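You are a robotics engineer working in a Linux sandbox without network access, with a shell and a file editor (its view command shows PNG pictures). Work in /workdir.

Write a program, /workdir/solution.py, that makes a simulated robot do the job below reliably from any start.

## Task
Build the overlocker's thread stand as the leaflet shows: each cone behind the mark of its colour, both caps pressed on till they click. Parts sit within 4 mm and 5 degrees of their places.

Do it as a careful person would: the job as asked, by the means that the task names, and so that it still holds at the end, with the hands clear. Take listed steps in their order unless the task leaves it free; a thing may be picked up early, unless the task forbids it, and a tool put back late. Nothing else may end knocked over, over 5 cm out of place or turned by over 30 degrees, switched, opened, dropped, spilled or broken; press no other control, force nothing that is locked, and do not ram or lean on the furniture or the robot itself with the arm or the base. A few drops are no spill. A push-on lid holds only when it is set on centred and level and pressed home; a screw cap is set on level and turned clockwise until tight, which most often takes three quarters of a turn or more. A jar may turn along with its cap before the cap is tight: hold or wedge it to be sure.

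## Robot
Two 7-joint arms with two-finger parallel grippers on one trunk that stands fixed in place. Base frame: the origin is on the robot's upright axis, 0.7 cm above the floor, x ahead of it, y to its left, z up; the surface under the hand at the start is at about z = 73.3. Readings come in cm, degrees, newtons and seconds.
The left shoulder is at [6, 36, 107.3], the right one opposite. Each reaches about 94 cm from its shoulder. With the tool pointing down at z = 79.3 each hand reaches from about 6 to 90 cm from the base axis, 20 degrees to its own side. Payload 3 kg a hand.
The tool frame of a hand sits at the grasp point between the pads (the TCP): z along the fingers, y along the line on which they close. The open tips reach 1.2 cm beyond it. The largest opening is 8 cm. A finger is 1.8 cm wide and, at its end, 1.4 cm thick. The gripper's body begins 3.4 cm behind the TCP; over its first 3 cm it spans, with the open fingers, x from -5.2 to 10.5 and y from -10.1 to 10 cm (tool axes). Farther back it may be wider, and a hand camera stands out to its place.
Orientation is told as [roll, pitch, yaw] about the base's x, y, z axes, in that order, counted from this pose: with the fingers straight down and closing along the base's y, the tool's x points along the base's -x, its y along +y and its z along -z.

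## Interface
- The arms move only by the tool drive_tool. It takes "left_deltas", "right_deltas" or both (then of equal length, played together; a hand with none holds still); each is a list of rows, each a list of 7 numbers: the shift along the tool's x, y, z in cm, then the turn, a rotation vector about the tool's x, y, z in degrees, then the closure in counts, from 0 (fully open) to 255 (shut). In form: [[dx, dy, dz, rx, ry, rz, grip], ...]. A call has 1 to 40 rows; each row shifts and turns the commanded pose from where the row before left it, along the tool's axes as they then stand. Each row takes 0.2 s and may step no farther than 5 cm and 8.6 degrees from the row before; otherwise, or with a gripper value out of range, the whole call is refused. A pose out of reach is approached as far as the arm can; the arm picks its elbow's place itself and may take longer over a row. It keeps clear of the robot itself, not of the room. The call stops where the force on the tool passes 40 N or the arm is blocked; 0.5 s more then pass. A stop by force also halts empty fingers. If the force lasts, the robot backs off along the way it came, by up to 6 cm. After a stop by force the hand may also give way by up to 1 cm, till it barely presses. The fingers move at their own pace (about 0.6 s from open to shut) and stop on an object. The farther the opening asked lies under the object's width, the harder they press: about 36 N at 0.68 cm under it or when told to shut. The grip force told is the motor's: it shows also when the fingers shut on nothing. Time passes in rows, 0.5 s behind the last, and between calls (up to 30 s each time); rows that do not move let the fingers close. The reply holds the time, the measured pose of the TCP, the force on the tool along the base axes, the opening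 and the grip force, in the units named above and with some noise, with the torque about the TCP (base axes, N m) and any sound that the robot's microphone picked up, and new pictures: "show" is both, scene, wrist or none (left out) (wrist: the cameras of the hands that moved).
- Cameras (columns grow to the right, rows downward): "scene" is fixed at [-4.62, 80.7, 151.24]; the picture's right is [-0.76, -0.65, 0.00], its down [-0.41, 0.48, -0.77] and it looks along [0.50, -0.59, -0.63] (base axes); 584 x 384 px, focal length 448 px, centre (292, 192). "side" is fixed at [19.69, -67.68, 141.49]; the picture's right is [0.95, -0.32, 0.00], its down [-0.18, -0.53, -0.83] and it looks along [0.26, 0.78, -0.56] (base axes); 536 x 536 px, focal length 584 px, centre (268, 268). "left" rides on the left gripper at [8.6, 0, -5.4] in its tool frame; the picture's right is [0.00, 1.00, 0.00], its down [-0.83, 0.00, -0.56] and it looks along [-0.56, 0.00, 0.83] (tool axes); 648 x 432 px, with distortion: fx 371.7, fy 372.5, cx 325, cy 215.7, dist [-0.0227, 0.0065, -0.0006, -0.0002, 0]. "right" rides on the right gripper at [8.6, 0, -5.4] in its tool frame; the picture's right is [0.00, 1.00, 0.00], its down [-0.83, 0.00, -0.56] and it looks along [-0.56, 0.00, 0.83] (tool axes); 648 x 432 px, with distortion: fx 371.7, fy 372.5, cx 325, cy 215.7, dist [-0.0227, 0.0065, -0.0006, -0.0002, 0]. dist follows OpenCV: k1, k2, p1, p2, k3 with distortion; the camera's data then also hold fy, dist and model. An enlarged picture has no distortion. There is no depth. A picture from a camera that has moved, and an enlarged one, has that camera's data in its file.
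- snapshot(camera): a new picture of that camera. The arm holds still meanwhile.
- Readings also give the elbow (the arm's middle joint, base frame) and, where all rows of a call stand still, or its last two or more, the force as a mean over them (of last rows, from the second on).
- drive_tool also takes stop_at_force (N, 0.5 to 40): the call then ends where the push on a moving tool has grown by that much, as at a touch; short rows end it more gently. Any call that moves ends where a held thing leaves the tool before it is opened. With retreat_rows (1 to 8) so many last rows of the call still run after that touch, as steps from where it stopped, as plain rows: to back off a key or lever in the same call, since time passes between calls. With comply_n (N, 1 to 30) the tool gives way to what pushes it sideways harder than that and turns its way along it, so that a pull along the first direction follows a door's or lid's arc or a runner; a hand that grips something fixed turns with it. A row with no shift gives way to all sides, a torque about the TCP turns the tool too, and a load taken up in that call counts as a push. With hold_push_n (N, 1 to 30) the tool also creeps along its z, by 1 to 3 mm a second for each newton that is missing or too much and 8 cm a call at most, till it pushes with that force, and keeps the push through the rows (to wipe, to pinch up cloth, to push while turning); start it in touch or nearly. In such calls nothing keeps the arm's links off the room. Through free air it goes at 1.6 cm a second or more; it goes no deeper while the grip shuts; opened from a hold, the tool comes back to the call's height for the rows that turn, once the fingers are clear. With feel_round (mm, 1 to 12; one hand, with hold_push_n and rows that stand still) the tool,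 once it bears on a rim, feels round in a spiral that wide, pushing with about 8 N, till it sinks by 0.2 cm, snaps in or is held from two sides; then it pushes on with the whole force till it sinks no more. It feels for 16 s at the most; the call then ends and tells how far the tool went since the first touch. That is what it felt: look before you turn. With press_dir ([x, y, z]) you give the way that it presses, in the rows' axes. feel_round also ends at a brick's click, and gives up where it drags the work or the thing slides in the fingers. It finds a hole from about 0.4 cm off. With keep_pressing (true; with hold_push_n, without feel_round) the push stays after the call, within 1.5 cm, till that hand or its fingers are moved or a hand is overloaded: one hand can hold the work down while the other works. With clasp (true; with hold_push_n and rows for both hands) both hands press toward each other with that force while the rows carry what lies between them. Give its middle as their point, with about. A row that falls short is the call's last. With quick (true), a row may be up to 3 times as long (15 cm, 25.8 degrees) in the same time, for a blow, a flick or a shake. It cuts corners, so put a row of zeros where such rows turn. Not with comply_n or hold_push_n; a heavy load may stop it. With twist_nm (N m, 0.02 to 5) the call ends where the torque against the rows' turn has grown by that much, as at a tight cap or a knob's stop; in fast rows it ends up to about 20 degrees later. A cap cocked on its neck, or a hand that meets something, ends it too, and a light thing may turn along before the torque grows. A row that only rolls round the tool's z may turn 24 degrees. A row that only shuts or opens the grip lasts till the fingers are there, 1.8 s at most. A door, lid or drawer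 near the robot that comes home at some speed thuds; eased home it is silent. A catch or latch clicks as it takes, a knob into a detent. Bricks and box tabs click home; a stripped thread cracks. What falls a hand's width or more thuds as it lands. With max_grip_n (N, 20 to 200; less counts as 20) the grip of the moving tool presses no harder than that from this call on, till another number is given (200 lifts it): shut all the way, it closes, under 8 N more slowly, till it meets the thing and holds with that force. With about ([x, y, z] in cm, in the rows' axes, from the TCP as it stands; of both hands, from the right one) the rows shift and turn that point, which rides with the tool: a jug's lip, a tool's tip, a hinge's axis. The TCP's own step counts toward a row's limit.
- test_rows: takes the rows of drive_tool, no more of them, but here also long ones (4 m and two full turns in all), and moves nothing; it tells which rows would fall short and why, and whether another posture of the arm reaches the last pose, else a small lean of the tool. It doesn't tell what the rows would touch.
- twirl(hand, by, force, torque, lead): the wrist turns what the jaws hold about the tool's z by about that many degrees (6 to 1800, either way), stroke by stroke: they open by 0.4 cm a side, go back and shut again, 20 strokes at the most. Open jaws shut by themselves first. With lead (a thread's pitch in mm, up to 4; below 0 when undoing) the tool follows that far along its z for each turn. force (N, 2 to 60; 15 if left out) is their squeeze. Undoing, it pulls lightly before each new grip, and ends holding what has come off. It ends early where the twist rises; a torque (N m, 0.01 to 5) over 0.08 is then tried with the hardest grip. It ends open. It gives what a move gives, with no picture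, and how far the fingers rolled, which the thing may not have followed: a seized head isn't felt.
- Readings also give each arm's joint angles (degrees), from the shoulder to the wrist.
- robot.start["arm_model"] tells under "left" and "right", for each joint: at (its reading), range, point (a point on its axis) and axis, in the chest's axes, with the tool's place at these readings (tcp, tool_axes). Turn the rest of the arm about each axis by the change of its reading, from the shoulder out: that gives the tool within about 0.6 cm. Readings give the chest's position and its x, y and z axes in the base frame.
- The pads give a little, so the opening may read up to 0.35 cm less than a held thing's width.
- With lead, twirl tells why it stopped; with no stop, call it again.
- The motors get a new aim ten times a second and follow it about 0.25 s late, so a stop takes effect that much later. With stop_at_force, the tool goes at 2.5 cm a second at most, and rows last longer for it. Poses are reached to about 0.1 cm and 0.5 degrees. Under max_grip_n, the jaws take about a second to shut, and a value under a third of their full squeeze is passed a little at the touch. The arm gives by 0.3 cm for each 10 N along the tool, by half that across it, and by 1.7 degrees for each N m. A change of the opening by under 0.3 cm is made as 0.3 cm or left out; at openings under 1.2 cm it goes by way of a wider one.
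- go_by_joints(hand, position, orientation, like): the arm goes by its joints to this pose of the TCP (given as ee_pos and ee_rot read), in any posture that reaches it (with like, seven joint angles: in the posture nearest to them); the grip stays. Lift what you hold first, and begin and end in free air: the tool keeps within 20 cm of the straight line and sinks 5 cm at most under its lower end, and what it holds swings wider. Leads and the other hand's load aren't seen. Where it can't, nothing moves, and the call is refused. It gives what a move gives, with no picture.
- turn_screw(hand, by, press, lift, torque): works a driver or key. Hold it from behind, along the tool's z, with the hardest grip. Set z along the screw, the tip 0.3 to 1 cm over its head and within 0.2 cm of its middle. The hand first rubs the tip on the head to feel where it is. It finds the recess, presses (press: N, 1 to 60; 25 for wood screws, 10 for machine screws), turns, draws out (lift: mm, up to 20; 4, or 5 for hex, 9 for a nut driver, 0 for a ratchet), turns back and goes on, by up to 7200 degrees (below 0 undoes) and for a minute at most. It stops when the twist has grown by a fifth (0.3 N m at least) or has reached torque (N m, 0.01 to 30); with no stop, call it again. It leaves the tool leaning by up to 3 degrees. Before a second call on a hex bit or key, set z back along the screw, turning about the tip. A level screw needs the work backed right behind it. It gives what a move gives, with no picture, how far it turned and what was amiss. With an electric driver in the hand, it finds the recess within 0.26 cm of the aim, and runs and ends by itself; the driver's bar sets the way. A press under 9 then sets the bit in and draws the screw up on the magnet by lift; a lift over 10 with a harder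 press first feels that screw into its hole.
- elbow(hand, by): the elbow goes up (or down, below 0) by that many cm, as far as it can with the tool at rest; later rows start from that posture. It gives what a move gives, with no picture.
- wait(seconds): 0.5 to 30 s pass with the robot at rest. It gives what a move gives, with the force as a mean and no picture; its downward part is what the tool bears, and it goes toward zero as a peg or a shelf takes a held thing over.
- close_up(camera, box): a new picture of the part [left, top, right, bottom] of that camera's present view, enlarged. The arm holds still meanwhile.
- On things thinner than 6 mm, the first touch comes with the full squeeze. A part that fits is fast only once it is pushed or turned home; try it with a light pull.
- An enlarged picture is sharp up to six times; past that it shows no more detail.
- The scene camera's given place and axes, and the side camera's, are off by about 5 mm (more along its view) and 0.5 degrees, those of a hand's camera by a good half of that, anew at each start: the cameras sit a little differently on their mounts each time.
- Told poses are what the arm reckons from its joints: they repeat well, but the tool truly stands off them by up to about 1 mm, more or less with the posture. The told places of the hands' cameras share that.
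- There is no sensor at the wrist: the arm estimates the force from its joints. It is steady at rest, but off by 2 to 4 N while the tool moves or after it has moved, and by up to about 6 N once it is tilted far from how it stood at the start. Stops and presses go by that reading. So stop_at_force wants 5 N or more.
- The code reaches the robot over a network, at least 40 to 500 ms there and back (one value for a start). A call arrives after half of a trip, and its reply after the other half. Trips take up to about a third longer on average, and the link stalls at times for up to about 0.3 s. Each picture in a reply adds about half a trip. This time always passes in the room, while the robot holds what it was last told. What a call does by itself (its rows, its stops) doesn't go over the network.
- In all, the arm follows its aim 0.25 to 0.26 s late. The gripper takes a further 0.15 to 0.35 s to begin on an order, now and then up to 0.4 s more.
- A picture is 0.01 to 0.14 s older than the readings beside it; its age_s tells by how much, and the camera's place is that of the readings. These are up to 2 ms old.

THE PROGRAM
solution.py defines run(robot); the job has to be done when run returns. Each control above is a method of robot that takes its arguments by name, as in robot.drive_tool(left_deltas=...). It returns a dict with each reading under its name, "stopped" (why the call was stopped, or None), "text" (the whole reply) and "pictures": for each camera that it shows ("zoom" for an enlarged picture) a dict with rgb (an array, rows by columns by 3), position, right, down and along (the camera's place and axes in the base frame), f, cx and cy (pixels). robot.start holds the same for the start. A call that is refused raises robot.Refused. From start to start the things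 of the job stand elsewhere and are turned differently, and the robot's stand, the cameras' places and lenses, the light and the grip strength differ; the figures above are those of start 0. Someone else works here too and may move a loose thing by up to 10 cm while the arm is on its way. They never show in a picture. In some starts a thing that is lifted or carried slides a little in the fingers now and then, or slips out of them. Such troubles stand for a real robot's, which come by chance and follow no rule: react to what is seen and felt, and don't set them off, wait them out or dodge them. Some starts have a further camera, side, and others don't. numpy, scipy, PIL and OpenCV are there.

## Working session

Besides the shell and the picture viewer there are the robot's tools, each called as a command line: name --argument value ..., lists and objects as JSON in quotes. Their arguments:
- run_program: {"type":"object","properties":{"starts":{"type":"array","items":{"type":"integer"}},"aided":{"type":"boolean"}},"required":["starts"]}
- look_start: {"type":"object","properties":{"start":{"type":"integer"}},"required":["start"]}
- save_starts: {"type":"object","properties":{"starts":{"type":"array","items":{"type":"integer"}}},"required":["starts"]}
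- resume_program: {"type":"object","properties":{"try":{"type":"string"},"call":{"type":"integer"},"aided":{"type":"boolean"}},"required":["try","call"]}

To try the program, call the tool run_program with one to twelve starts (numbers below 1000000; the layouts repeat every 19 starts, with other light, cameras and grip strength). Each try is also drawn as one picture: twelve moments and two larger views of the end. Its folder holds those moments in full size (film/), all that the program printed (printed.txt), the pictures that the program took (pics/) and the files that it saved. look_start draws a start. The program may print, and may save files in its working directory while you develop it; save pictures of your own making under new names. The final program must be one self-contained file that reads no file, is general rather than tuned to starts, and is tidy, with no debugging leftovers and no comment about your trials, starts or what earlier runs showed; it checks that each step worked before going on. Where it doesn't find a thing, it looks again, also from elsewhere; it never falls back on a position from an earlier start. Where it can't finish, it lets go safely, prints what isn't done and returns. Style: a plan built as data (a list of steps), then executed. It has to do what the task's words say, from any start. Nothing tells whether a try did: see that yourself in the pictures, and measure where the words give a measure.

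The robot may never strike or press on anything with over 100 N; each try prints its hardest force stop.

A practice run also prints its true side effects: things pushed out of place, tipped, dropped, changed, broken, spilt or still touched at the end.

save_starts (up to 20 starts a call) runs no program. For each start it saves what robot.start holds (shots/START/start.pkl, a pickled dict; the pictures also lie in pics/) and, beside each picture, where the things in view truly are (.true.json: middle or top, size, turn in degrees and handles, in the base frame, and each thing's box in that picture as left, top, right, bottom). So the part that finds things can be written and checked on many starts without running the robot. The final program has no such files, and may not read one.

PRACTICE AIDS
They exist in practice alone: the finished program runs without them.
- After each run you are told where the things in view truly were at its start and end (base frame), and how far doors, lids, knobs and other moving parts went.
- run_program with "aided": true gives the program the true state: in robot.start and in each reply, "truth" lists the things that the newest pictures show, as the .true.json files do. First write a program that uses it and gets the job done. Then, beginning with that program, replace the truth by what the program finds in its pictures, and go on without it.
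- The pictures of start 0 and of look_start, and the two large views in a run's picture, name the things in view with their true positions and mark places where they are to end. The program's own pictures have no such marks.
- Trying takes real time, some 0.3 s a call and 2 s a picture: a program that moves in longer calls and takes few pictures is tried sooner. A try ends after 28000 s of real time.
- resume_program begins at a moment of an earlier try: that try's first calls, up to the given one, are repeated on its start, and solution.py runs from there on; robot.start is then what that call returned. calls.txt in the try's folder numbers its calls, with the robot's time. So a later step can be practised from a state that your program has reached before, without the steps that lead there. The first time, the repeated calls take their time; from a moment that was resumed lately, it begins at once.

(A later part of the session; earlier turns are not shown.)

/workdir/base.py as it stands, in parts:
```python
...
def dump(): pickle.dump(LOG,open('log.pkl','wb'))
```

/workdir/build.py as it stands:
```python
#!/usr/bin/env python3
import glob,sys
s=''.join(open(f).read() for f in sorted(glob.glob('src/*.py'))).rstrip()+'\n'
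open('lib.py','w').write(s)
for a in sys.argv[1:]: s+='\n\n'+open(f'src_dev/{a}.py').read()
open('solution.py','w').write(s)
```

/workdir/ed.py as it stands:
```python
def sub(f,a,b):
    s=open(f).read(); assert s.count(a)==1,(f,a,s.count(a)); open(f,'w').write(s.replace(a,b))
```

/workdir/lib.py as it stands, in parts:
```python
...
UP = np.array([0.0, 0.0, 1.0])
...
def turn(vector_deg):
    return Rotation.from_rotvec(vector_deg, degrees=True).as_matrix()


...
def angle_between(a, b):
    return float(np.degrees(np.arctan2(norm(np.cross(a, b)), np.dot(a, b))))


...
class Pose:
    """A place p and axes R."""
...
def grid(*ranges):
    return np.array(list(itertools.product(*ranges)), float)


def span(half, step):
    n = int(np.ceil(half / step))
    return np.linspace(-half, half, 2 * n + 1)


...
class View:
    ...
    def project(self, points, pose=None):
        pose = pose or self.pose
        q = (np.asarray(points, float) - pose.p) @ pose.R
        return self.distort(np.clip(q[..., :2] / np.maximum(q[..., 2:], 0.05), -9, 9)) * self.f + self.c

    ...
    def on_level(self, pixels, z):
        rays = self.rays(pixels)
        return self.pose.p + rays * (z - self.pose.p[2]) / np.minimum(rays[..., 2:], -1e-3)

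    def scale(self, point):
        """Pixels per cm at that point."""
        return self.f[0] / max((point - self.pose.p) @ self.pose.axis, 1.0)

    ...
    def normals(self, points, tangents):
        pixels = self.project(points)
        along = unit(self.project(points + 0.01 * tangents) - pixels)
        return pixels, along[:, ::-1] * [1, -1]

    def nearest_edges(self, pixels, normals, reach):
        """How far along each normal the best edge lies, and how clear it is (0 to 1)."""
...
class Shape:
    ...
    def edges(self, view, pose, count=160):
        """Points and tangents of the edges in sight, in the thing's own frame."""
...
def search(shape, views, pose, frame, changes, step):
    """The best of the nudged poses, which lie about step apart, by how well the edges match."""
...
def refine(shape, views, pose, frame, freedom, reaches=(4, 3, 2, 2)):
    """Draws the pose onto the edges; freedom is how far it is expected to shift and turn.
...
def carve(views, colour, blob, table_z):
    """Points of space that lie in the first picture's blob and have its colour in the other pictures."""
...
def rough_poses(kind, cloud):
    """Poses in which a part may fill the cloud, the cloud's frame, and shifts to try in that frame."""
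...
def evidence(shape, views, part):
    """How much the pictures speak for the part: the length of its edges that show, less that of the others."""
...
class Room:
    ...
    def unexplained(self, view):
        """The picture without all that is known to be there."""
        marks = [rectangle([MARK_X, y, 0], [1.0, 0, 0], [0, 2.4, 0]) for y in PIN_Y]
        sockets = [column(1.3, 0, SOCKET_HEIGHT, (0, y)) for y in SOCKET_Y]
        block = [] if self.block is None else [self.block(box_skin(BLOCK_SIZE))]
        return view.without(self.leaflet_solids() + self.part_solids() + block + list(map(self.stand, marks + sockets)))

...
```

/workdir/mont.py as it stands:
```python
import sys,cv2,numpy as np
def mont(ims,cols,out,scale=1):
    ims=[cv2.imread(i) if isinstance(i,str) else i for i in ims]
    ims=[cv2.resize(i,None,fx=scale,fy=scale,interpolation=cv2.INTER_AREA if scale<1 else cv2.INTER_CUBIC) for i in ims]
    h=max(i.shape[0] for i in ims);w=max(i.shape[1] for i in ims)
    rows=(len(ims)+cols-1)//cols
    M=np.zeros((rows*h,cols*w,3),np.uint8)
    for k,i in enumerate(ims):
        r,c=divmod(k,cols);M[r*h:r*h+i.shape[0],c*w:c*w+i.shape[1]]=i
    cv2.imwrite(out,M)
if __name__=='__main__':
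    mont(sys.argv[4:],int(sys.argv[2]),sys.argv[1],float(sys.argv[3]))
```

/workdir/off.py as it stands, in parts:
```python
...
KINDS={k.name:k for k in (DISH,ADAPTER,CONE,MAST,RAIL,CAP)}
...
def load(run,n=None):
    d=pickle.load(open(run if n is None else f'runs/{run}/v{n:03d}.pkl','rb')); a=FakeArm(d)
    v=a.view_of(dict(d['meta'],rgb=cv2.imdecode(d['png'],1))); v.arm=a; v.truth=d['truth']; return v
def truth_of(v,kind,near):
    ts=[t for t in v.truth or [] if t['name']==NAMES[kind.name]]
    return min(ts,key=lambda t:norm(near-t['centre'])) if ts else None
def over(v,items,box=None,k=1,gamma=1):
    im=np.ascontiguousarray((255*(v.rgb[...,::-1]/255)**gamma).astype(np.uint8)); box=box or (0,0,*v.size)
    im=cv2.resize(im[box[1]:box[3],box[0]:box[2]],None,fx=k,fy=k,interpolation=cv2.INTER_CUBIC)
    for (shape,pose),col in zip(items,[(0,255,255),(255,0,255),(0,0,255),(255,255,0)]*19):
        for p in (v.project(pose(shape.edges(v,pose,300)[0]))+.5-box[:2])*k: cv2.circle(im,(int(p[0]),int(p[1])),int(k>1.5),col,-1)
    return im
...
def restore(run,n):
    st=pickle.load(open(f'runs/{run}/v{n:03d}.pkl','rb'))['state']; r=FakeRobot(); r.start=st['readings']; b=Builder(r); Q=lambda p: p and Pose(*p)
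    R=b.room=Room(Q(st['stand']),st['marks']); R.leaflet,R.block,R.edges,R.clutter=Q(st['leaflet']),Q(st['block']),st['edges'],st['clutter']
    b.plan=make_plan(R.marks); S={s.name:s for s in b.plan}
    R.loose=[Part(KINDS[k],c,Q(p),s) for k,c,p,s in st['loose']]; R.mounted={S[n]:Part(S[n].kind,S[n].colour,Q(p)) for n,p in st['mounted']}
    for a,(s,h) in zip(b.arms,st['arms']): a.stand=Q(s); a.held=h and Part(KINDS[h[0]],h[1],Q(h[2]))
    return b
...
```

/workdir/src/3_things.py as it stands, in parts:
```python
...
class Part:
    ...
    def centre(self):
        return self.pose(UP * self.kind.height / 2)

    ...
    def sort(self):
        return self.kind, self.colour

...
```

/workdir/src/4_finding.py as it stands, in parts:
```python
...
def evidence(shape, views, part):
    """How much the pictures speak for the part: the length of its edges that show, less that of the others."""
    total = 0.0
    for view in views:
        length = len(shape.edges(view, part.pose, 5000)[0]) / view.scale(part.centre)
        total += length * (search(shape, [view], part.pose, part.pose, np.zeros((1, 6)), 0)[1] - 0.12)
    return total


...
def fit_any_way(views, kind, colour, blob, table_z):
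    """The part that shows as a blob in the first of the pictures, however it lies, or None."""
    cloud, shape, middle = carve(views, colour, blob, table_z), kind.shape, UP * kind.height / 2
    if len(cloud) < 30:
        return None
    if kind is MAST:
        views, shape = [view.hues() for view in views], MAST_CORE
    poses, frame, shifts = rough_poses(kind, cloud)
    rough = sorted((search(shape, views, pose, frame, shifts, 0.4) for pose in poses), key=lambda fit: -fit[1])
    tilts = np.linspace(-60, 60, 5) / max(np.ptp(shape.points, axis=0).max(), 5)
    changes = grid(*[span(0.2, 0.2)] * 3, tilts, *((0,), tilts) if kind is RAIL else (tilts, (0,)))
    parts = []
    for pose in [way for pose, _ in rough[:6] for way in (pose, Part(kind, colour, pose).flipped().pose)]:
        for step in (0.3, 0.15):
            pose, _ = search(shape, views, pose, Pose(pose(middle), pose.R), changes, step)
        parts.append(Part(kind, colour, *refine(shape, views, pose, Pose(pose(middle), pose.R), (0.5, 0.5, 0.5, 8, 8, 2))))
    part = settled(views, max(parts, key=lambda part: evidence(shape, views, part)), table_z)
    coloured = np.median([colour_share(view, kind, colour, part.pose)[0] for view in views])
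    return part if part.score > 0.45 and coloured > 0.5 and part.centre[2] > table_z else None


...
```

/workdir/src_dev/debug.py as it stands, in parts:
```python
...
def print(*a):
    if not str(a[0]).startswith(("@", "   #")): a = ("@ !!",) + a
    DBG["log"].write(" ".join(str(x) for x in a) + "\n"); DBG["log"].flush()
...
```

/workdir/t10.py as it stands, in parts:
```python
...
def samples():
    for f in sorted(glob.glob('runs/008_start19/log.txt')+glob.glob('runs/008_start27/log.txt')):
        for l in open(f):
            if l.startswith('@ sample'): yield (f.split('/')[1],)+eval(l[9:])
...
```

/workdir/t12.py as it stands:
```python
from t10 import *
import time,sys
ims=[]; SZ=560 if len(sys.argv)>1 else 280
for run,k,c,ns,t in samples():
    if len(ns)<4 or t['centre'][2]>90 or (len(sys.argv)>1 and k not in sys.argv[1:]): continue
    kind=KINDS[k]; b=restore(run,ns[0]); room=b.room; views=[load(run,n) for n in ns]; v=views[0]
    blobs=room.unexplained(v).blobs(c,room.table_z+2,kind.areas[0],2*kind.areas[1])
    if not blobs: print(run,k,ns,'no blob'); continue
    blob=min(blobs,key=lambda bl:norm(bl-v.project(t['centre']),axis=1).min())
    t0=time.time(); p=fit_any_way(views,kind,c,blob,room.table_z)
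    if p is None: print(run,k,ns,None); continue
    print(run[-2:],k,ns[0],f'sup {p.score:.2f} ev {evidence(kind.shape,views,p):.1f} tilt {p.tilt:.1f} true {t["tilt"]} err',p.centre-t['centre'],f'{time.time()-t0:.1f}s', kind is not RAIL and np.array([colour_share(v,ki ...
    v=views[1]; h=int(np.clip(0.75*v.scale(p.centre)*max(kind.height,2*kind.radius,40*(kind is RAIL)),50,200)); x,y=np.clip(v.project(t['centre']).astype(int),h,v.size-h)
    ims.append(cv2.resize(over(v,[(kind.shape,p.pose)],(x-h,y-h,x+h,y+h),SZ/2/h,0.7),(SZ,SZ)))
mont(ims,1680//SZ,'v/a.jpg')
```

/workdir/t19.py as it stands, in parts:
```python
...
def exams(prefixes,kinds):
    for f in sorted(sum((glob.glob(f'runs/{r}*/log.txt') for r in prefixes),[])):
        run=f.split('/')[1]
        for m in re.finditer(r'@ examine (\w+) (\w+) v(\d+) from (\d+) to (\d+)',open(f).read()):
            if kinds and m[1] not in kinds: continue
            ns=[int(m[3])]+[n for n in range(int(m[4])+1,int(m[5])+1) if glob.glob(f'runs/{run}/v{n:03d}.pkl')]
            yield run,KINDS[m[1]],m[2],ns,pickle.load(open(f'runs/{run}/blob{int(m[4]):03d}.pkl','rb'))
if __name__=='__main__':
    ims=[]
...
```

View /workdir/v/a.jpg

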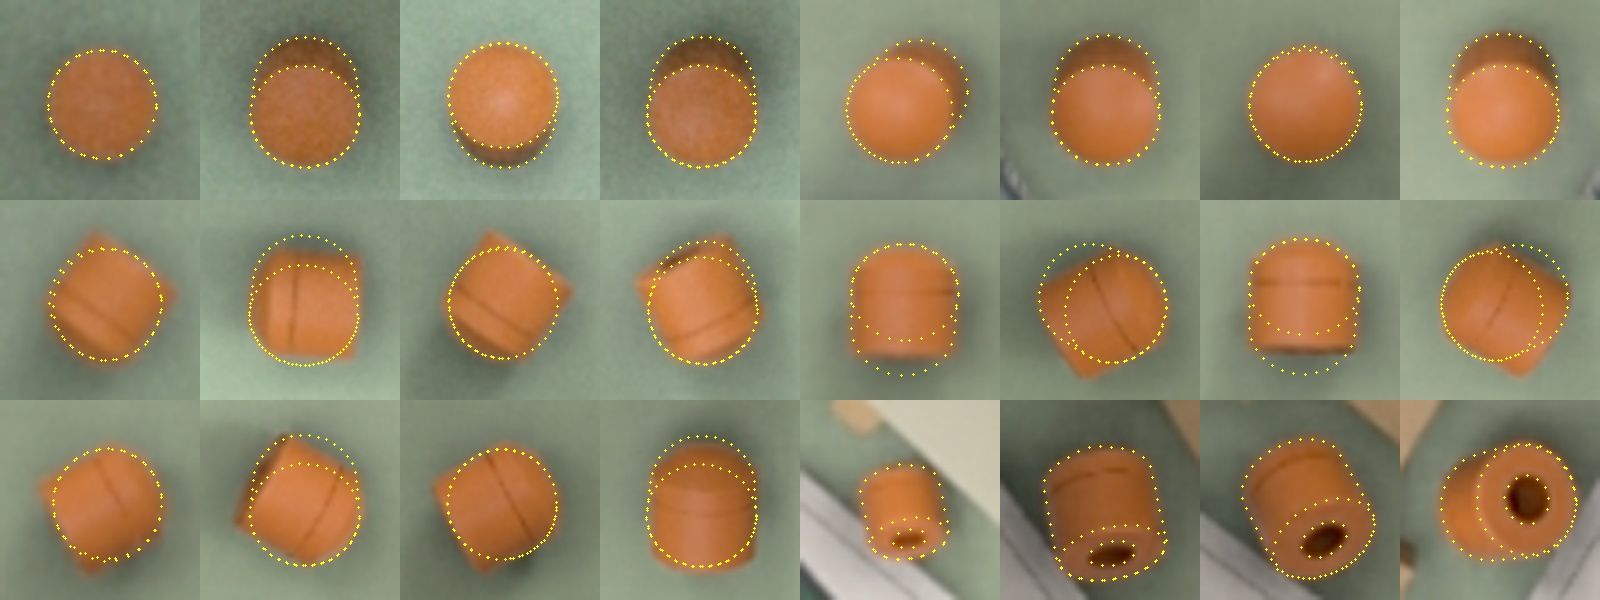

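```bash
cd /workdir && python3 - <<'EOF'
from ed import sub
f='src/4_finding.py'
sub(f,'''    rough = sorted((search(shape, views, pose, frame, shifts, 0.4) for pose in poses), key=lambda fit: -fit[1])
''','''    poses = [search(shape, views, pose, frame, shifts, 0.4)[0] for pose in poses]
    shifts = grid(*[span(0.24, 0.12)] * 3, [0], [0], [0])
    rough = sorted((search(shape, views, pose, frame, shifts, 0.15) for pose in poses), key=lambda fit: -fit[1])
''')
EOF
./build.py; (python3 t19.py 009,010 > /tmp/a.txt & python3 - > /tmp/b.txt <<'EOF'
exec(open('t12.py').read().replace('v/a.jpg','v/b.jpg'))
EOF
wait); cat /tmp/a.txt; cut -c1-100 /tmp/b.txt
```

```text
009_start1 adapter 171 true 96 1.51 sup 0.91 ev 12.9 tilt 96.0 err [0.09 0.01 0.05] 6.1s
009_start1 adapter 191 true 0 1.61 sup 0.69 ev 16.5 tilt 0.0 err [ 0.02  0.06 -0.01] 6.4s
009_start1 cone 288 true 94 2.41 sup 0.65 ev 12.8 tilt 94.1 err [-0.02  0.1   0.03] 5.5s
009_start1 cone 306 true 94 2.41 sup 0.82 ev 24.1 tilt 94.1 err [ 0.03 -0.03 -0.05] 6.2s
009_start1 cone 326 true 0 5.21 sup 0.91 ev 46.2 tilt 0.0 err [0.07 0.03 0.04] 5.5s
010_start40 dish 41 true 0 0.53 sup 0.85 ev 47.4 tilt 0.0 err [ 0.03 -0.02  0.07] 5.9s
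010_start40 dish 63 true 21 1.43 sup 0.81 ev 40.4 tilt 21.0 err [0.01 0.06 0.01] 6.0s
010_start40 dish 82 true 0 0.53 sup 0.86 ev 50.9 tilt 0.0 err [0.02 0.07 0.07] 6.2s
010_start41 dish 49 true 0 1.95 sup 0.71 ev 30.9 tilt 0.0 err [0.   0.01 0.05] 8.6s
010_start41 dish 57 true 0 1.95 sup 0.76 ev 34.6 tilt 0.0 err [-0.01  0.02  0.05] 9.0s
010_start41 cap 78 true 0 0.95 sup 1.00 ev 13.8 tilt 0.0 err [ 5.44 -6.09  0.05] 4.9s
010_start43 dish 97 true 0 0.59 sup 0.79 ev 48.4 tilt 0.0 err [0.03 0.05 0.01] 5.9s
010_start43 mast 361 true 90 0.59 sup 0.93 ev 8.6 tilt 89.9 err [ 0.03  0.1  -0.  ] 0.6s
010_start43 cap 430 true 0 0.99 sup 0.99 ev 13.6 tilt 0.0 err [ 0.   -0.05  0.01] 4.8s
010_start43 cap 452 true 90 0.99 sup 0.61 ev 8.5 tilt 0.0 err [-0.02  0.04  0.01] 5.4s
010_start43 cap 528 true 90 0.99 sup 0.62 ev 8.6 tilt 24.0 err [ 0.08 -0.09 -0.38] 4.6s
010_start43 cap 548 true 90 0.99 sup 0.54 ev 7.9 tilt 0.0 err [-0.05 -0.05  0.01] 5.6s
010_start43 cap 585 true 141 1.09 sup 0.88 ev 12.2 tilt 143.8 err [ 0.04 -0.12 -0.08] 4.4s
19 dish 49 sup 0.85 ev 48.0 tilt 0.0 true 0 err [-0.02 -0.   -0.01] 6.7s [1.   1.   0.99 0.96]
19 dish 69 sup 0.83 ev 46.6 tilt 0.0 true 0 err [-0.08 -0.01 -0.01] 6.6s [1.   0.98 1.   0.94]
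19 adapter 88 sup 0.82 ev 17.8 tilt 94.6 true 96 err [-0.01 -0.02  0.04] 6.9s [0.93 1.   0.92 0.96]
19 adapter 110 sup 0.75 ev 15.5 tilt 0.0 true 0 err [-0.02 -0.04 -0.01] 6.6s [0.96 0.92 0.92 0.76]
19 cap 128 sup 0.78 ev 9.9 tilt 87.8 true 90 err [-0.07 -0.03 -0.04] 4.9s [0.98 0.99 1.   1.  ]
19 mast 159 sup 0.78 ev 12.1 tilt 89.7 true 90 err [-0.12  0.04  0.02] 0.6s [0.92 0.91 0.84 0.94]
19 mast 177 sup 0.65 ev 17.4 tilt 90.7 true 90 err [ 0.04 -0.03  0.  ] 0.6s [0.84 0.92 0.88 0.91]
19 dish 197 sup 0.54 ev 24.2 tilt 9.5 true 163 err [ 0.03  0.02 -0.16] 7.6s [1. 1. 1. 1.]
19 dish 215 sup 0.82 ev 45.6 tilt 16.4 true 16 err [-0.    0.   -0.04] 8.6s [1.   0.93 1.   0.89]
19 cone 235 sup 0.81 ev 24.0 tilt 83.3 true 84 err [-0.05 -0.01 -0.1 ] 7.0s [1.   1.   0.99 1.  ]
19 cone 255 sup 0.65 ev 18.2 tilt 91.9 true 94 err [ 0.04 -0.06 -0.18] 6.5s [1.   0.96 1.   0.89]
27 dish 51 sup 0.92 ev 45.9 tilt 0.0 true 0 err [0.09 0.02 0.01] 6.6s [1. 1. 1. 1.]
27 dish 69 sup 0.77 ev 41.4 tilt 0.0 true 156 err [ 4.49 -1.76 -0.99] 8.6s [1. 1. 1. 1.]
27 adapter 98 sup 0.81 ev 14.5 tilt 94.9 true 96 err [-0.09 -0.04 -0.05] 6.6s [0.94 0.95 1.   0.94]
27 cap 129 sup 0.84 ev 10.5 tilt 89.5 true 0 err [ 8.15  1.33 -0.06] 4.9s [1.   0.94 1.   1.  ]
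27 mast 150 sup 0.85 ev 6.0 tilt 89.8 true 90 err [ 0.11  0.08 -0.02] 0.6s [0.94 1.   0.92 0.92]
008_start27 mast [167, 169, 171, 173] None
27 rail 185 sup 0.70 ev 152.3 tilt 4.5 true 175 err [-0.03 -0.01 -0.07] 1.7s False
27 dish 205 sup 0.68 ev 36.0 tilt 17.4 true 166 err [-7.29  5.69  0.02] 12.1s [1.   0.98 0.97 1.  ]
27 dish 224 sup 0.65 ev 31.5 tilt 17.4 true 0 err [-2.5   1.97  0.62] 12.0s [1. 1. 1. 1.]
27 cone 243 sup 0.84 ev 23.1 tilt 97.5 true 98 err [-0.05  0.03 -0.06] 6.4s [1.   0.95 1.   0.92]
27 cone 260 sup 0.72 ev 22.8 tilt 93.3 true 99 err [ 9.13 -5.63 -0.53] 10.0s [0.9  0.82 0.91 0.75]
008_start27 cone [277, 279, 282, 284] no blob
```

```bash
cd /workdir && cat > t20.py <<'EOF'
from t19 import *
ims=[]
for run,kind,c,ns,blob in exams(['010_start43'],['cap']):
    if ns[0] not in (452,528,548): continue
    room=restore(run,ns[0]).room; views=[load(run,n) for n in ns]; spot=views[0].on_level(blob.mean(0),room.table_z+1)
    print(ns,[np.array(truth_of(v,kind,spot)['centre']) for v in views])
    ce=np.array(truth_of(views[-1],kind,spot)['centre']); best=[]
    for h in range(0,360,15):
        p=Pose(ce,turn([0,0,h])@turn([0,90,0]))*Pose(-UP)
        p,s0=search(kind.shape,views,p,Pose(ce),grid(*[span(0.24, 0.12)] * 3, [0], [0], [0]),0.15)
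        p,s=refine(kind.shape,views,p,Pose(p(UP),p.R),(0.5, 0.5, 0.5, 8, 8, 2)); P=Part(kind,c,p,s); best.append((evidence(kind.shape,views,P),s0,P))
    e,s0,P=max(best,key=lambda b:b[0]); print(e,s0,P.score,P.tilt,P.centre-ce, 'upright',search(kind.shape,views,Pose(ce-UP),Pose(ce),grid(*[span(0.24, 0.12)] * 3, [0], [0], [0]),0.15)[1])
    for v in views:
        h=int(0.95*v.scale(ce)*2); x,y=np.clip(v.project(ce).astype(int),h,v.size-h)
        ims.append(cv2.resize(over(v,[(kind.shape,P.pose)],(x-h,y-h,x+h,y+h),300/2/h,0.7),(300,300)))
mont(ims,4,'v/a.jpg')
EOF
python3 t20.py
```

```text
[452, 454, 456, 458] [array([44.8, 19.9, 75.2]), array([44.8, 19.9, 75.2]), array([44.8, 19.9, 75.2]), array([44.8, 19.9, 75.2])]
7.897609245992605 0.3256583060449872 0.9537037014961243 90.24383787979583 [0.01 0.03 0.01] upright 0.510622878540814
[528, 530, 532, 534] [array([53.9, 34.7, 75.2]), array([53.9, 34.7, 75.2]), array([53.9, 34.7, 75.2]), array([53.9, 34.7, 75.2])]
7.9146439484934215 0.44312604922344245 0.610946536064148 100.45116732013373 [ 0.24 -0.09 -0.05] upright 0.45259998583012967
[548, 550, 552, 554] [array([53.5, 35.1, 75.2]), array([53.5, 35.1, 75.2]), array([53.5, 35.1, 75.2]), array([53.5, 35.1, 75.2])]
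7.2888556482333975 0.30411037279783304 0.8672986030578613 90.24508934128218 [-0.03 -0.02 -0.05] upright 0.4985723443028227
```

View /workdir/v/a.jpg

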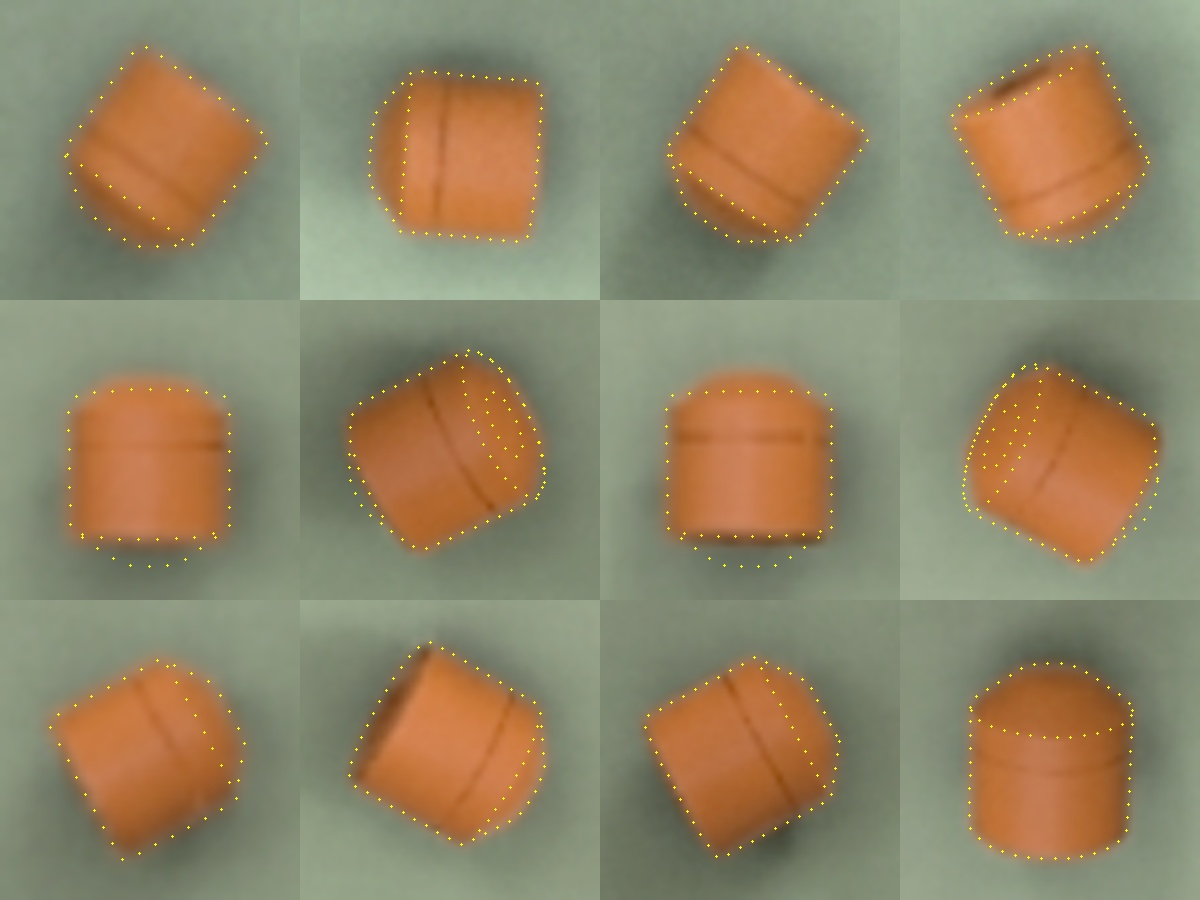

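```bash
cd /workdir && cat t10.py | head -20; cat > t21.py <<'EOF'
# candidate lists for all stray samples -> cands.pkl
from t19 import *
import t10
from multiprocessing import Pool
def allsamples():
    for run,kind,c,ns,blob in exams(['009','010'],[]):
        if (run,ns[0])!=('010_start41',78): yield run,kind.name,c,ns,blob
    for run,k,c,ns,t in t10.samples():
        if len(ns)<4 or t['centre'][2]>90: continue
        kind=KINDS[k]; room=restore(run,ns[0]).room; v=load(run,ns[0])
        blobs=room.unexplained(v).blobs(c,room.table_z+2,kind.areas[0],2*kind.areas[1])
        if blobs: yield run,k,c,ns,min(blobs,key=lambda bl:norm(bl-v.project(t['centre']),axis=1).min())
def job(a):
    run,k,colour,ns,blob=a; kind=KINDS[k]
    if k in('mast','rail'): return None
    room=restore(run,ns[0]).room; views=[load(run,n) for n in ns]
    cloud, shape, middle = carve(views, colour, blob, room.table_z), kind.shape, UP * kind.height / 2
    poses, frame, shifts = rough_poses(kind, cloud)
    r1 = [search(shape, views, pose, frame, shifts, 0.4) for pose in poses]
    shifts = grid(*[span(0.24, 0.12)] * 3, [0], [0], [0])
    r2 = [search(shape, views, pose, frame, shifts, 0.15) for pose,_ in r1]
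    o1=np.argsort(np.argsort([-s for _,s in r1])); o2=np.argsort(np.argsort([-s for _,s in r2]))
    out=[]
    for i in range(len(poses)):
        pose,s=refine(shape, views, r2[i][0], Pose(r2[i][0](middle), r2[i][0].R), (0.5, 0.5, 0.5, 8, 8, 2))
        out.append((o1[i],o2[i],r2[i][0].axis,pose.p,pose.R,s))
    return run,k,colour,ns,room.table_z,out
if __name__=='__main__':
    with Pool(2) as p: R=p.map(job,list(allsamples()),1)
    pickle.dump([r for r in R if r],open('cands.pkl','wb'))
EOF
time OMP_NUM_THREADS=1 OPENBLAS_NUM_THREADS=1 timeout 560 python3 - <<'EOF'
import cv2; cv2.setNumThreads(0)
exec(open('t21.py').read())
EOF
```

```text
from off import *
def samples():
    for f in sorted(glob.glob('runs/008_start19/log.txt')+glob.glob('runs/008_start27/log.txt')):
        for l in open(f):
            if l.startswith('@ sample'): yield (f.split('/')[1],)+eval(l[9:])
if __name__=='__main__':
    S=list(samples()); print([(s[1],s[4]['tilt']) for s in S]); ims=[]
    for run,k,c,ns,t in S:
        if k=='mast' and len(ims)<6: ims.append(over(load(run,ns[1+len(ims)%3]),[]))
    mont(ims,3,'v/a.jpg',0.9)
    ims=[]
    for run,k,c,ns,t in S:
        if k=='dish':
            v=load(run,ns[1]); x,y=v.project(t['centre']).astype(int); ims.append(over(v,[],(x-65,y-65,x+65,y+65),1.5,0.6))
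    mont(ims,6,'v/b.jpg')
real	2m24.831s
user	4m31.741s
sys	0m0.623s
```

```bash
cd /workdir && cat > t22.py <<'EOF'
from off import *
def feats(shape,views,part):
    L=0;S=0;S2=0
    for view in views:
        points,tangents=shape.edges(view,part.pose,5000)
        if len(points)<8: continue
        px,n=view.normals(part.pose(points),tangents@part.pose.R.T)
        o,w=view.nearest_edges(px,n,2)
        mult=np.maximum(1-norm(px[:,None]-px,axis=2)/2.5,0).sum(1)
        wt=2.5/view.scale(part.centre)/mult
        L+=wt.sum(); S+=(wt*(abs(o)<1)*np.minimum(2*w,1)).sum(); S2+=(wt*np.exp(-o*o)*w).sum()
    return L,S,S2
import sys
for run,k,c,ns,tz,out in pickle.load(open('cands.pkl','rb')):
    kind=KINDS[k]; views=[load(run,n) for n in ns]
    out.sort(key=lambda o:-o[5]); cl=[]
    for o in out:
        P=Part(kind,c,Pose(o[3],o[4]),o[5])
        for q in cl:
            if angle_between(q[0].pose.axis,P.pose.axis)<15:
                if P.score>q[0].score-0.1: q[1]=min(q[1],o[0]); q[2]=min(q[2],o[1]); q[3]+=1
                break
        else: cl.append([P,o[0],o[1],1])
    ts=[truth_of(v,kind,cl[0][0].centre) for v in views]; t=min([t for t in ts if t],key=lambda t:norm(t['centre']-cl[0][0].centre))
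    print(run,k,ns[0],'true',t['tilt'],f"d {norm(t['centre']-cl[0][0].centre):.1f}")
    F=[(feats(kind.shape,views,q[0]),q) for q in cl[:25]]
    idx=dict.fromkeys([0,1]+list(np.argsort([-(f[0][2]-0.3*f[0][0]) for f in F])[:2]))
    for i in idx:
        (L,S,S2),(P,a,b,n)=F[i]; print(f'     tilt {P.tilt:4.0f} low {P.pose(kind.shape.points)[:,2].min()-tz:.2f} sup {P.score:.2f} L {L:.0f} S/L {S/L:.2f} {S2/L:.2f} ev {S2-0.3*L:.1f} old {evidence(kind.shape,views,P):.1f} ranks {a} {b} n{n}')
EOF
python3 t22.py
```

```text
009_start1 adapter 171 true 96 d 0.1
     tilt   96 low 0.13 sup 0.91 L 53 S/L 0.91 0.77 ev 25.1 old 12.8 ranks 0 0 n3
     tilt   72 low -0.49 sup 0.57 L 53 S/L 0.58 0.53 ev 11.9 old 7.4 ranks 2 4 n4
009_start1 adapter 191 true 0 d 0.1
     tilt    1 low 0.09 sup 0.72 L 73 S/L 0.69 0.58 ev 20.2 old 17.3 ranks 3 0 n2
     tilt   18 low -0.23 sup 0.49 L 70 S/L 0.42 0.35 ev 3.4 old 8.7 ranks 31 34 n1
     tilt  144 low -1.03 sup 0.46 L 69 S/L 0.45 0.37 ev 4.7 old 8.7 ranks 13 20 n3
009_start1 cone 288 true 94 d 0.3
     tilt   97 low -0.34 sup 0.46 L 69 S/L 0.44 0.41 ev 7.4 old 10.2 ranks 0 0 n2
     tilt   74 low -1.64 sup 0.40 L 60 S/L 0.42 0.36 ev 3.6 old 4.2 ranks 6 4 n1
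009_start1 cone 306 true 94 d 0.1
     tilt   94 low -0.11 sup 0.82 L 108 S/L 0.82 0.72 ev 45.8 old 24.0 ranks 0 0 n2
     tilt   86 low -0.62 sup 0.52 L 108 S/L 0.53 0.47 ev 18.3 old 14.2 ranks 2 2 n2
009_start1 cone 326 true 0 d 0.1
     tilt    0 low -0.01 sup 0.92 L 172 S/L 0.91 0.78 ev 82.8 old 46.3 ranks 0 0 n2
     tilt  177 low -1.10 sup 0.41 L 137 S/L 0.38 0.30 ev 0.1 old 14.9 ranks 3 5 n5
010_start40 dish 41 true 0 d 0.0
     tilt    0 low -0.08 sup 0.86 L 159 S/L 0.83 0.73 ev 68.9 old 47.9 ranks 2 3 n3
     tilt  173 low -0.27 sup 0.77 L 112 S/L 0.76 0.63 ev 37.4 old 33.3 ranks 5 4 n2
     tilt   26 low -1.18 sup 0.68 L 158 S/L 0.65 0.56 ev 40.9 old 39.4 ranks 29 26 n1
010_start40 dish 63 true 21 d 0.1
     tilt   21 low -0.06 sup 0.82 L 160 S/L 0.84 0.75 ev 71.4 old 39.6 ranks 3 3 n1
     tilt  175 low 0.22 sup 0.56 L 109 S/L 0.55 0.48 ev 19.2 old 28.1 ranks 0 0 n7
     tilt   23 low -0.28 sup 0.56 L 155 S/L 0.55 0.47 ev 25.9 old 30.1 ranks 21 18 n3
010_start40 dish 82 true 0 d 0.1
     tilt    0 low -0.08 sup 0.85 L 156 S/L 0.80 0.72 ev 64.9 old 51.4 ranks 2 2 n4
     tilt  175 low -0.11 sup 0.82 L 107 S/L 0.80 0.68 ev 40.0 old 35.1 ranks 0 0 n3
010_start41 dish 49 true 0 d 0.0
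     tilt    0 low 1.37 sup 0.71 L 152 S/L 0.78 0.70 ev 61.2 old 30.8 ranks 4 5 n2
     tilt   17 low 0.65 sup 0.59 L 153 S/L 0.59 0.51 ev 32.7 old 27.5 ranks 12 16 n2
010_start41 dish 57 true 0 d 0.0
     tilt    0 low 1.35 sup 0.76 L 149 S/L 0.82 0.74 ev 66.1 old 35.0 ranks 3 5 n1
     tilt   18 low 0.58 sup 0.63 L 147 S/L 0.59 0.50 ev 29.5 old 31.1 ranks 11 15 n1
     tilt   17 low 0.64 sup 0.60 L 150 S/L 0.60 0.51 ev 31.7 old 30.0 ranks 19 19 n1
010_start43 dish 97 true 0 d 0.1
     tilt    0 low -0.01 sup 0.78 L 156 S/L 0.80 0.71 ev 63.9 old 48.3 ranks 1 3 n3
     tilt  157 low -0.97 sup 0.68 L 109 S/L 0.64 0.53 ev 25.5 old 30.8 ranks 3 2 n4
     tilt   25 low -1.06 sup 0.67 L 155 S/L 0.65 0.55 ev 38.2 old 42.3 ranks 27 29 n2
010_start43 cap 430 true 0 d 0.1
     tilt    2 low -0.14 sup 0.99 L 34 S/L 0.98 0.91 ev 20.7 old 13.5 ranks 0 0 n15
     tilt  178 low -0.49 sup 0.86 L 45 S/L 0.79 0.70 ev 17.9 old 13.4 ranks 6 3 n15
010_start43 cap 452 true 90 d 0.0
     tilt   90 low -0.01 sup 0.96 L 35 S/L 0.96 0.82 ev 18.2 old 7.5 ranks 7 0 n5
     tilt   96 low -0.05 sup 0.76 L 35 S/L 0.76 0.65 ev 12.5 old 6.0 ranks 37 15 n1
010_start43 cap 528 true 90 d 0.1
     tilt   92 low -0.09 sup 0.85 L 36 S/L 0.85 0.72 ev 14.8 old 7.4 ranks 11 0 n8
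     tilt   74 low -0.29 sup 0.68 L 37 S/L 0.67 0.57 ev 10.1 old 6.1 ranks 35 3 n4
010_start43 cap 548 true 90 d 0.1
     tilt   90 low -0.06 sup 0.88 L 36 S/L 0.88 0.76 ev 16.5 old 7.2 ranks 6 0 n7
     tilt   72 low -0.25 sup 0.75 L 37 S/L 0.73 0.60 ev 11.3 old 6.5 ranks 20 1 n4
     tilt   95 low -0.13 sup 0.70 L 38 S/L 0.69 0.60 ev 11.3 old 6.5 ranks 75 15 n2
010_start43 cap 585 true 141 d 0.2
     tilt   36 low -0.06 sup 0.89 L 37 S/L 0.87 0.78 ev 17.9 old 8.4 ranks 6 1 n7
     tilt  144 low -0.07 sup 0.88 L 46 S/L 0.84 0.75 ev 20.9 old 12.2 ranks 0 0 n9
008_start19 dish 49 true 0 d 0.0
     tilt    0 low -0.04 sup 0.86 L 155 S/L 0.84 0.75 ev 69.5 old 48.0 ranks 2 1 n5
     tilt  174 low -0.17 sup 0.78 L 108 S/L 0.77 0.64 ev 36.2 old 33.5 ranks 0 0 n3
     tilt   16 low -0.83 sup 0.69 L 157 S/L 0.65 0.55 ev 38.4 old 44.2 ranks 18 16 n1
008_start19 dish 69 true 0 d 0.1
     tilt    1 low -0.11 sup 0.86 L 159 S/L 0.83 0.72 ev 66.1 old 46.4 ranks 2 1 n5
     tilt  173 low -0.21 sup 0.75 L 113 S/L 0.73 0.59 ev 33.2 old 30.6 ranks 1 2 n5
     tilt   20 low -0.98 sup 0.68 L 152 S/L 0.64 0.55 ev 38.2 old 42.5 ranks 18 18 n1
008_start19 adapter 88 true 96 d 0.0
     tilt   95 low 0.48 sup 0.83 L 59 S/L 0.83 0.71 ev 24.0 old 17.5 ranks 0 0 n2
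     tilt   73 low -0.06 sup 0.49 L 59 S/L 0.52 0.43 ev 7.9 old 9.4 ranks 5 6 n3
008_start19 adapter 110 true 0 d 0.1
     tilt    0 low 0.08 sup 0.80 L 71 S/L 0.79 0.66 ev 25.5 old 16.1 ranks 3 0 n2
     tilt  161 low -1.33 sup 0.47 L 66 S/L 0.42 0.35 ev 3.0 old 8.1 ranks 9 8 n3
     tilt   15 low -0.20 sup 0.47 L 71 S/L 0.47 0.37 ev 5.2 old 10.9 ranks 21 19 n1
008_start19 cap 128 true 90 d 0.1
     tilt   88 low -0.07 sup 0.79 L 40 S/L 0.79 0.70 ev 16.4 old 9.8 ranks 5 0 n6
     tilt   67 low -0.24 sup 0.71 L 37 S/L 0.74 0.63 ev 12.2 old 5.4 ranks 12 10 n6
008_start19 dish 197 true 163 d 0.0
     tilt  165 low 0.10 sup 0.70 L 112 S/L 0.72 0.61 ev 34.7 old 24.0 ranks 0 0 n4
     tilt   10 low 0.19 sup 0.53 L 161 S/L 0.47 0.41 ev 17.5 old 23.9 ranks 5 6 n5
008_start19 dish 215 true 16 d 0.0
     tilt   16 low -0.03 sup 0.82 L 156 S/L 0.78 0.70 ev 62.9 old 45.4 ranks 1 0 n2
     tilt  164 low -0.01 sup 0.67 L 111 S/L 0.65 0.53 ev 25.1 old 27.1 ranks 4 2 n2
     tilt   13 low 0.02 sup 0.63 L 156 S/L 0.57 0.49 ev 29.2 old 37.3 ranks 3 7 n2
008_start19 cone 235 true 84 d 0.1
     tilt   83 low -0.13 sup 0.80 L 117 S/L 0.82 0.72 ev 49.0 old 23.6 ranks 5 3 n1
     tilt   95 low 0.39 sup 0.52 L 111 S/L 0.52 0.43 ev 14.0 old 13.0 ranks 2 2 n2
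008_start19 cone 255 true 94 d 0.1
     tilt   81 low -0.98 sup 0.47 L 117 S/L 0.48 0.42 ev 13.6 old 13.8 ranks 4 1 n2
     tilt   98 low -0.64 sup 0.47 L 118 S/L 0.45 0.41 ev 13.0 old 16.2 ranks 0 0 n2
008_start27 dish 51 true 0 d 0.1
     tilt    1 low -0.07 sup 0.93 L 156 S/L 0.92 0.87 ev 88.7 old 46.1 ranks 4 2 n2
     tilt   24 low -0.88 sup 0.75 L 155 S/L 0.72 0.60 ev 46.4 old 37.1 ranks 25 29 n1
     tilt   23 low -1.10 sup 0.74 L 161 S/L 0.73 0.62 ev 52.0 old 40.6 ranks 21 18 n2
008_start27 dish 69 true 156 d 0.1
     tilt  156 low -0.03 sup 0.80 L 108 S/L 0.77 0.70 ev 43.2 old 30.6 ranks 25 27 n2
     tilt    0 low -0.06 sup 0.76 L 152 S/L 0.75 0.70 ev 60.6 old 41.7 ranks 2 0 n3
008_start27 adapter 98 true 96 d 0.1
     tilt   95 low 0.01 sup 0.80 L 57 S/L 0.79 0.71 ev 23.7 old 14.5 ranks 0 0 n3
     tilt   69 low -0.54 sup 0.55 L 58 S/L 0.56 0.47 ev 9.9 old 7.6 ranks 2 1 n3
     tilt  110 low 0.31 sup 0.52 L 59 S/L 0.54 0.47 ev 10.0 old 9.5 ranks 3 3 n2
008_start27 cap 129 true 0 d 8.3
     tilt   90 low -0.07 sup 0.85 L 41 S/L 0.84 0.74 ev 18.2 old 10.4 ranks 2 0 n7
     tilt   93 low -0.09 sup 0.78 L 36 S/L 0.78 0.68 ev 13.9 old 6.8 ranks 25 7 n3
008_start27 dish 205 true 163 d 0.1
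     tilt  162 low -0.07 sup 0.81 L 106 S/L 0.79 0.73 ev 45.7 old 32.8 ranks 0 1 n3
     tilt   18 low -0.14 sup 0.68 L 157 S/L 0.60 0.56 ev 40.0 old 35.5 ranks 3 2 n3
008_start27 dish 224 true 163 d 0.1
     tilt  163 low -0.04 sup 0.81 L 106 S/L 0.79 0.70 ev 42.5 old 30.6 ranks 0 0 n5
     tilt   18 low -0.13 sup 0.65 L 153 S/L 0.56 0.52 ev 33.3 old 30.9 ranks 2 1 n5
008_start27 cone 243 true 98 d 0.2
     tilt   96 low 1.34 sup 0.68 L 108 S/L 0.74 0.64 ev 37.0 old 22.6 ranks 1 1 n2
     tilt  112 low 0.24 sup 0.48 L 133 S/L 0.46 0.38 ev 11.1 old 19.1 ranks 0 0 n1
008_start27 cone 260 true 95 d 0.3
     tilt   89 low 0.67 sup 0.54 L 128 S/L 0.53 0.44 ev 18.4 old 14.5 ranks 0 0 n2
     tilt   85 low 0.79 sup 0.44 L 136 S/L 0.43 0.36 ev 8.3 old 13.0 ranks 2 1 n2
```

```bash
cd /workdir && python3 - <<'EOF'
from ed import sub
f='src/4_finding.py'
sub(f,'''        length = len(shape.edges(view, part.pose, 5000)[0]) / view.scale(part.centre)
        total += length * (search(shape, [view], part.pose, part.pose, np.zeros((1, 6)), 0)[1] - 0.12)
''','''        points, tangents = shape.edges(view, part.pose, 5000)
        if len(points):
            pixels, normals = view.normals(part.pose(points), tangents @ part.pose.R.T)
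            offsets, weights = view.nearest_edges(pixels, normals, 2)
            doubles = cKDTree(pixels).query_ball_point(pixels, 1.3, return_length=True)
            total += ((weights * np.exp(-offsets ** 2) - 0.4) / doubles).sum() / view.scale(part.centre)
''')
sub(f,'''    return part if part.score > 0.45 and coloured > 0.5 and part.centre[2] > table_z else None
''','''    lowest = part.pose(kind.shape.points)[:, 2].min()
    return part if part.score > 0.52 and coloured > 0.5 and lowest > table_z - 0.5 else None
''')
EOF
./build.py; export OMP_NUM_THREADS=1 OPENBLAS_NUM_THREADS=1; (python3 t19.py 009,010 > /tmp/a.txt & python3 - > /tmp/b.txt <<'EOF'
exec(open('t12.py').read().replace('v/a.jpg','v/b.jpg'))
EOF
wait); cut -c1-110 /tmp/a.txt; cut -c1-75 /tmp/b.txt; cat t13.py
```

```text
009_start1 adapter 171 true 96 1.51 sup 0.91 ev 8.2 tilt 96.1 err [0.09 0.01 0.05] 6.4s
009_start1 adapter 191 true 0 1.61 sup 0.69 ev 5.3 tilt 0.0 err [ 0.02  0.06 -0.01] 6.3s
009_start1 cone 288 true 94 2.41 sup 0.65 ev 6.2 tilt 94.1 err [-0.02  0.1   0.03] 5.6s
009_start1 cone 306 true 94 2.41 sup 0.82 ev 14.2 tilt 94.1 err [ 0.03 -0.02 -0.05] 6.3s
009_start1 cone 326 true 0 5.21 sup 0.92 ev 26.9 tilt 0.0 err [0.07 0.03 0.04] 5.8s
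010_start40 dish 41 true 0 0.53 sup 0.85 ev 20.8 tilt 0.0 err [ 0.03 -0.02  0.07] 6.1s
010_start40 dish 63 true 21 1.43 sup 0.82 ev 22.4 tilt 21.0 err [0.01 0.06 0.01] 6.2s
010_start40 dish 82 true 0 0.53 sup 0.86 ev 19.3 tilt 0.0 err [0.02 0.07 0.07] 6.4s
010_start41 dish 49 true 0 1.95 sup 0.71 ev 18.3 tilt 0.0 err [0.   0.01 0.05] 8.6s
010_start41 dish 57 true 0 1.95 sup 0.76 ev 18.9 tilt 0.0 err [-0.01  0.02  0.05] 9.2s
010_start41 cap 78 true 0 0.95 sup 1.00 ev 7.1 tilt 0.0 err [ 5.44 -6.09  0.05] 5.1s
010_start43 dish 97 true 0 0.59 sup 0.79 ev 19.4 tilt 0.0 err [0.03 0.06 0.01] 6.5s
010_start43 mast 361 true 90 0.59 sup 0.93 ev -14.8 tilt 89.9 err [ 0.03  0.1  -0.  ] 0.6s
010_start43 cap 430 true 0 0.99 sup 0.99 ev 6.6 tilt 0.0 err [ 0.   -0.05  0.01] 4.8s
010_start43 cap 452 true 90 0.99 sup 0.95 ev 6.1 tilt 90.2 err [0.01 0.03 0.  ] 5.7s
010_start43 cap 528 true 90 0.99 sup 0.85 ev 4.8 tilt 91.1 err [ 0.01 -0.06 -0.07] 4.8s
010_start43 cap 548 true 90 0.99 sup 0.88 ev 5.3 tilt 90.3 err [-0.03 -0.02 -0.05] 5.6s
010_start43 cap 585 true 141 1.09 sup 0.88 ev 6.7 tilt 143.8 err [ 0.04 -0.12 -0.08] 4.6s
19 dish 49 sup 0.85 ev 21.3 tilt 0.0 true 0 err [-0.02 -0.   -0.01] 6.9s [1
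19 dish 69 sup 0.83 ev 19.2 tilt 0.0 true 0 err [-0.08 -0.01 -0.01] 6.9s [1
19 adapter 88 sup 0.84 ev 7.4 tilt 94.6 true 96 err [-0.01 -0.02  0.04] 7.0
19 adapter 110 sup 0.75 ev 7.3 tilt 0.0 true 0 err [-0.02 -0.04 -0.01] 6.6s
19 cap 128 sup 0.79 ev 5.2 tilt 88.0 true 90 err [-0.07 -0.03 -0.04] 4.9s [
19 mast 159 sup 0.77 ev -14.4 tilt 89.7 true 90 err [-0.11  0.03  0.02] 0.5
19 mast 177 sup 0.65 ev -11.4 tilt 90.6 true 90 err [ 0.04 -0.03  0.01] 0.6
19 dish 197 sup 0.69 ev 9.9 tilt 164.5 true 163 err [-0.01  0.01 -0.02] 8.0
19 dish 215 sup 0.82 ev 19.2 tilt 16.4 true 16 err [-0.    0.   -0.04] 8.8s
19 cone 235 sup 0.80 ev 15.5 tilt 83.4 true 84 err [-0.06 -0.02 -0.08] 7.0s
19 cone 255 sup 0.67 ev 9.3 tilt 93.0 true 94 err [ 0.   -0.01 -0.06] 6.4s 
27 dish 51 sup 0.92 ev 28.7 tilt 0.0 true 0 err [0.09 0.02 0.01] 7.1s [1. 1
27 dish 69 sup 0.77 ev 17.5 tilt 0.0 true 156 err [ 4.49 -1.76 -0.99] 9.1s 
27 adapter 98 sup 0.80 ev 7.6 tilt 94.9 true 96 err [-0.09 -0.04 -0.05] 6.6
27 cap 129 sup 0.84 ev 6.2 tilt 89.5 true 0 err [ 8.15  1.33 -0.06] 5.0s [1
27 mast 150 sup 0.85 ev -4.1 tilt 89.8 true 90 err [ 0.11  0.08 -0.02] 0.6s
008_start27 mast [167, 169, 171, 173] None
27 rail 185 sup 0.70 ev 38.2 tilt 4.5 true 175 err [-0.03 -0.01 -0.07] 1.8s
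27 dish 205 sup 0.76 ev 13.1 tilt 163.5 true 166 err [-7.31  5.71  0.1 ] 12
27 dish 224 sup 0.79 ev 13.6 tilt 162.8 true 0 err [-2.52  1.99  0.74] 12.5
27 cone 243 sup 0.85 ev 16.8 tilt 97.4 true 98 err [-0.05  0.03 -0.06] 6.4s
27 cone 260 sup 0.70 ev 11.3 tilt 93.4 true 99 err [ 9.13 -5.62 -0.53] 10.5
008_start27 cone [277, 279, 282, 284] no blob
from off import *
from collections import defaultdict
COL={'dish':'black','adapter':'white','cap':'orange'}
res=defaultdict(list)
for f in sorted(glob.glob('runs/00[578]*/log.txt')):
    run=f.split('/')[1]; c=None
    for l in open(f):
        m=re.match(r'@ take \w+ (\w+) \[(.*?)\]',l)
        if m: k,c=m[1],np.array(m[2].split(),float)
        m=re.match(r'@ resting (\w+) v(\d+) sup \S+ True',l)
        if m and k not in('mast','rail'):
            v=load(run,int(m[2])); kind=KINDS[k]; p0=Pose(c-UP*kind.height/2)
            a=Part(kind,'',*fit_resting([v],kind,p0,0.7)); b=Part(kind,'',*fit_resting([v],kind,p0.turned(turn([0,180,0]),c),0.7))
            res[k].append((a.score,b.score,evidence(kind.shape,[v],a),evidence(kind.shape,[v],b)))
for k,r in res.items():
    r=np.array(r); print(k,len(r),'sup',np.percentile(r[:,0],[0,5,50]),'flip sup',np.percentile(r[:,1],[50,100]),'ev',np.percentile(r[:,2],[0,50]),'diff',np.sort(r[:,2]-r[:,3])[:5])
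v=load('008_start24',77); room=restore('008_start24',77).room
for p in find_upright([v],DISH,'black',room.table_z,room.on_table):
    b=Part(DISH,'',*fit_resting([v],DISH,p.pose.turned(turn([0,180,0]),p.centre),0.7)); print(p.score,b.score,evidence(DISH.shape,[v],p),evidence(DISH.shape,[v],b))
```

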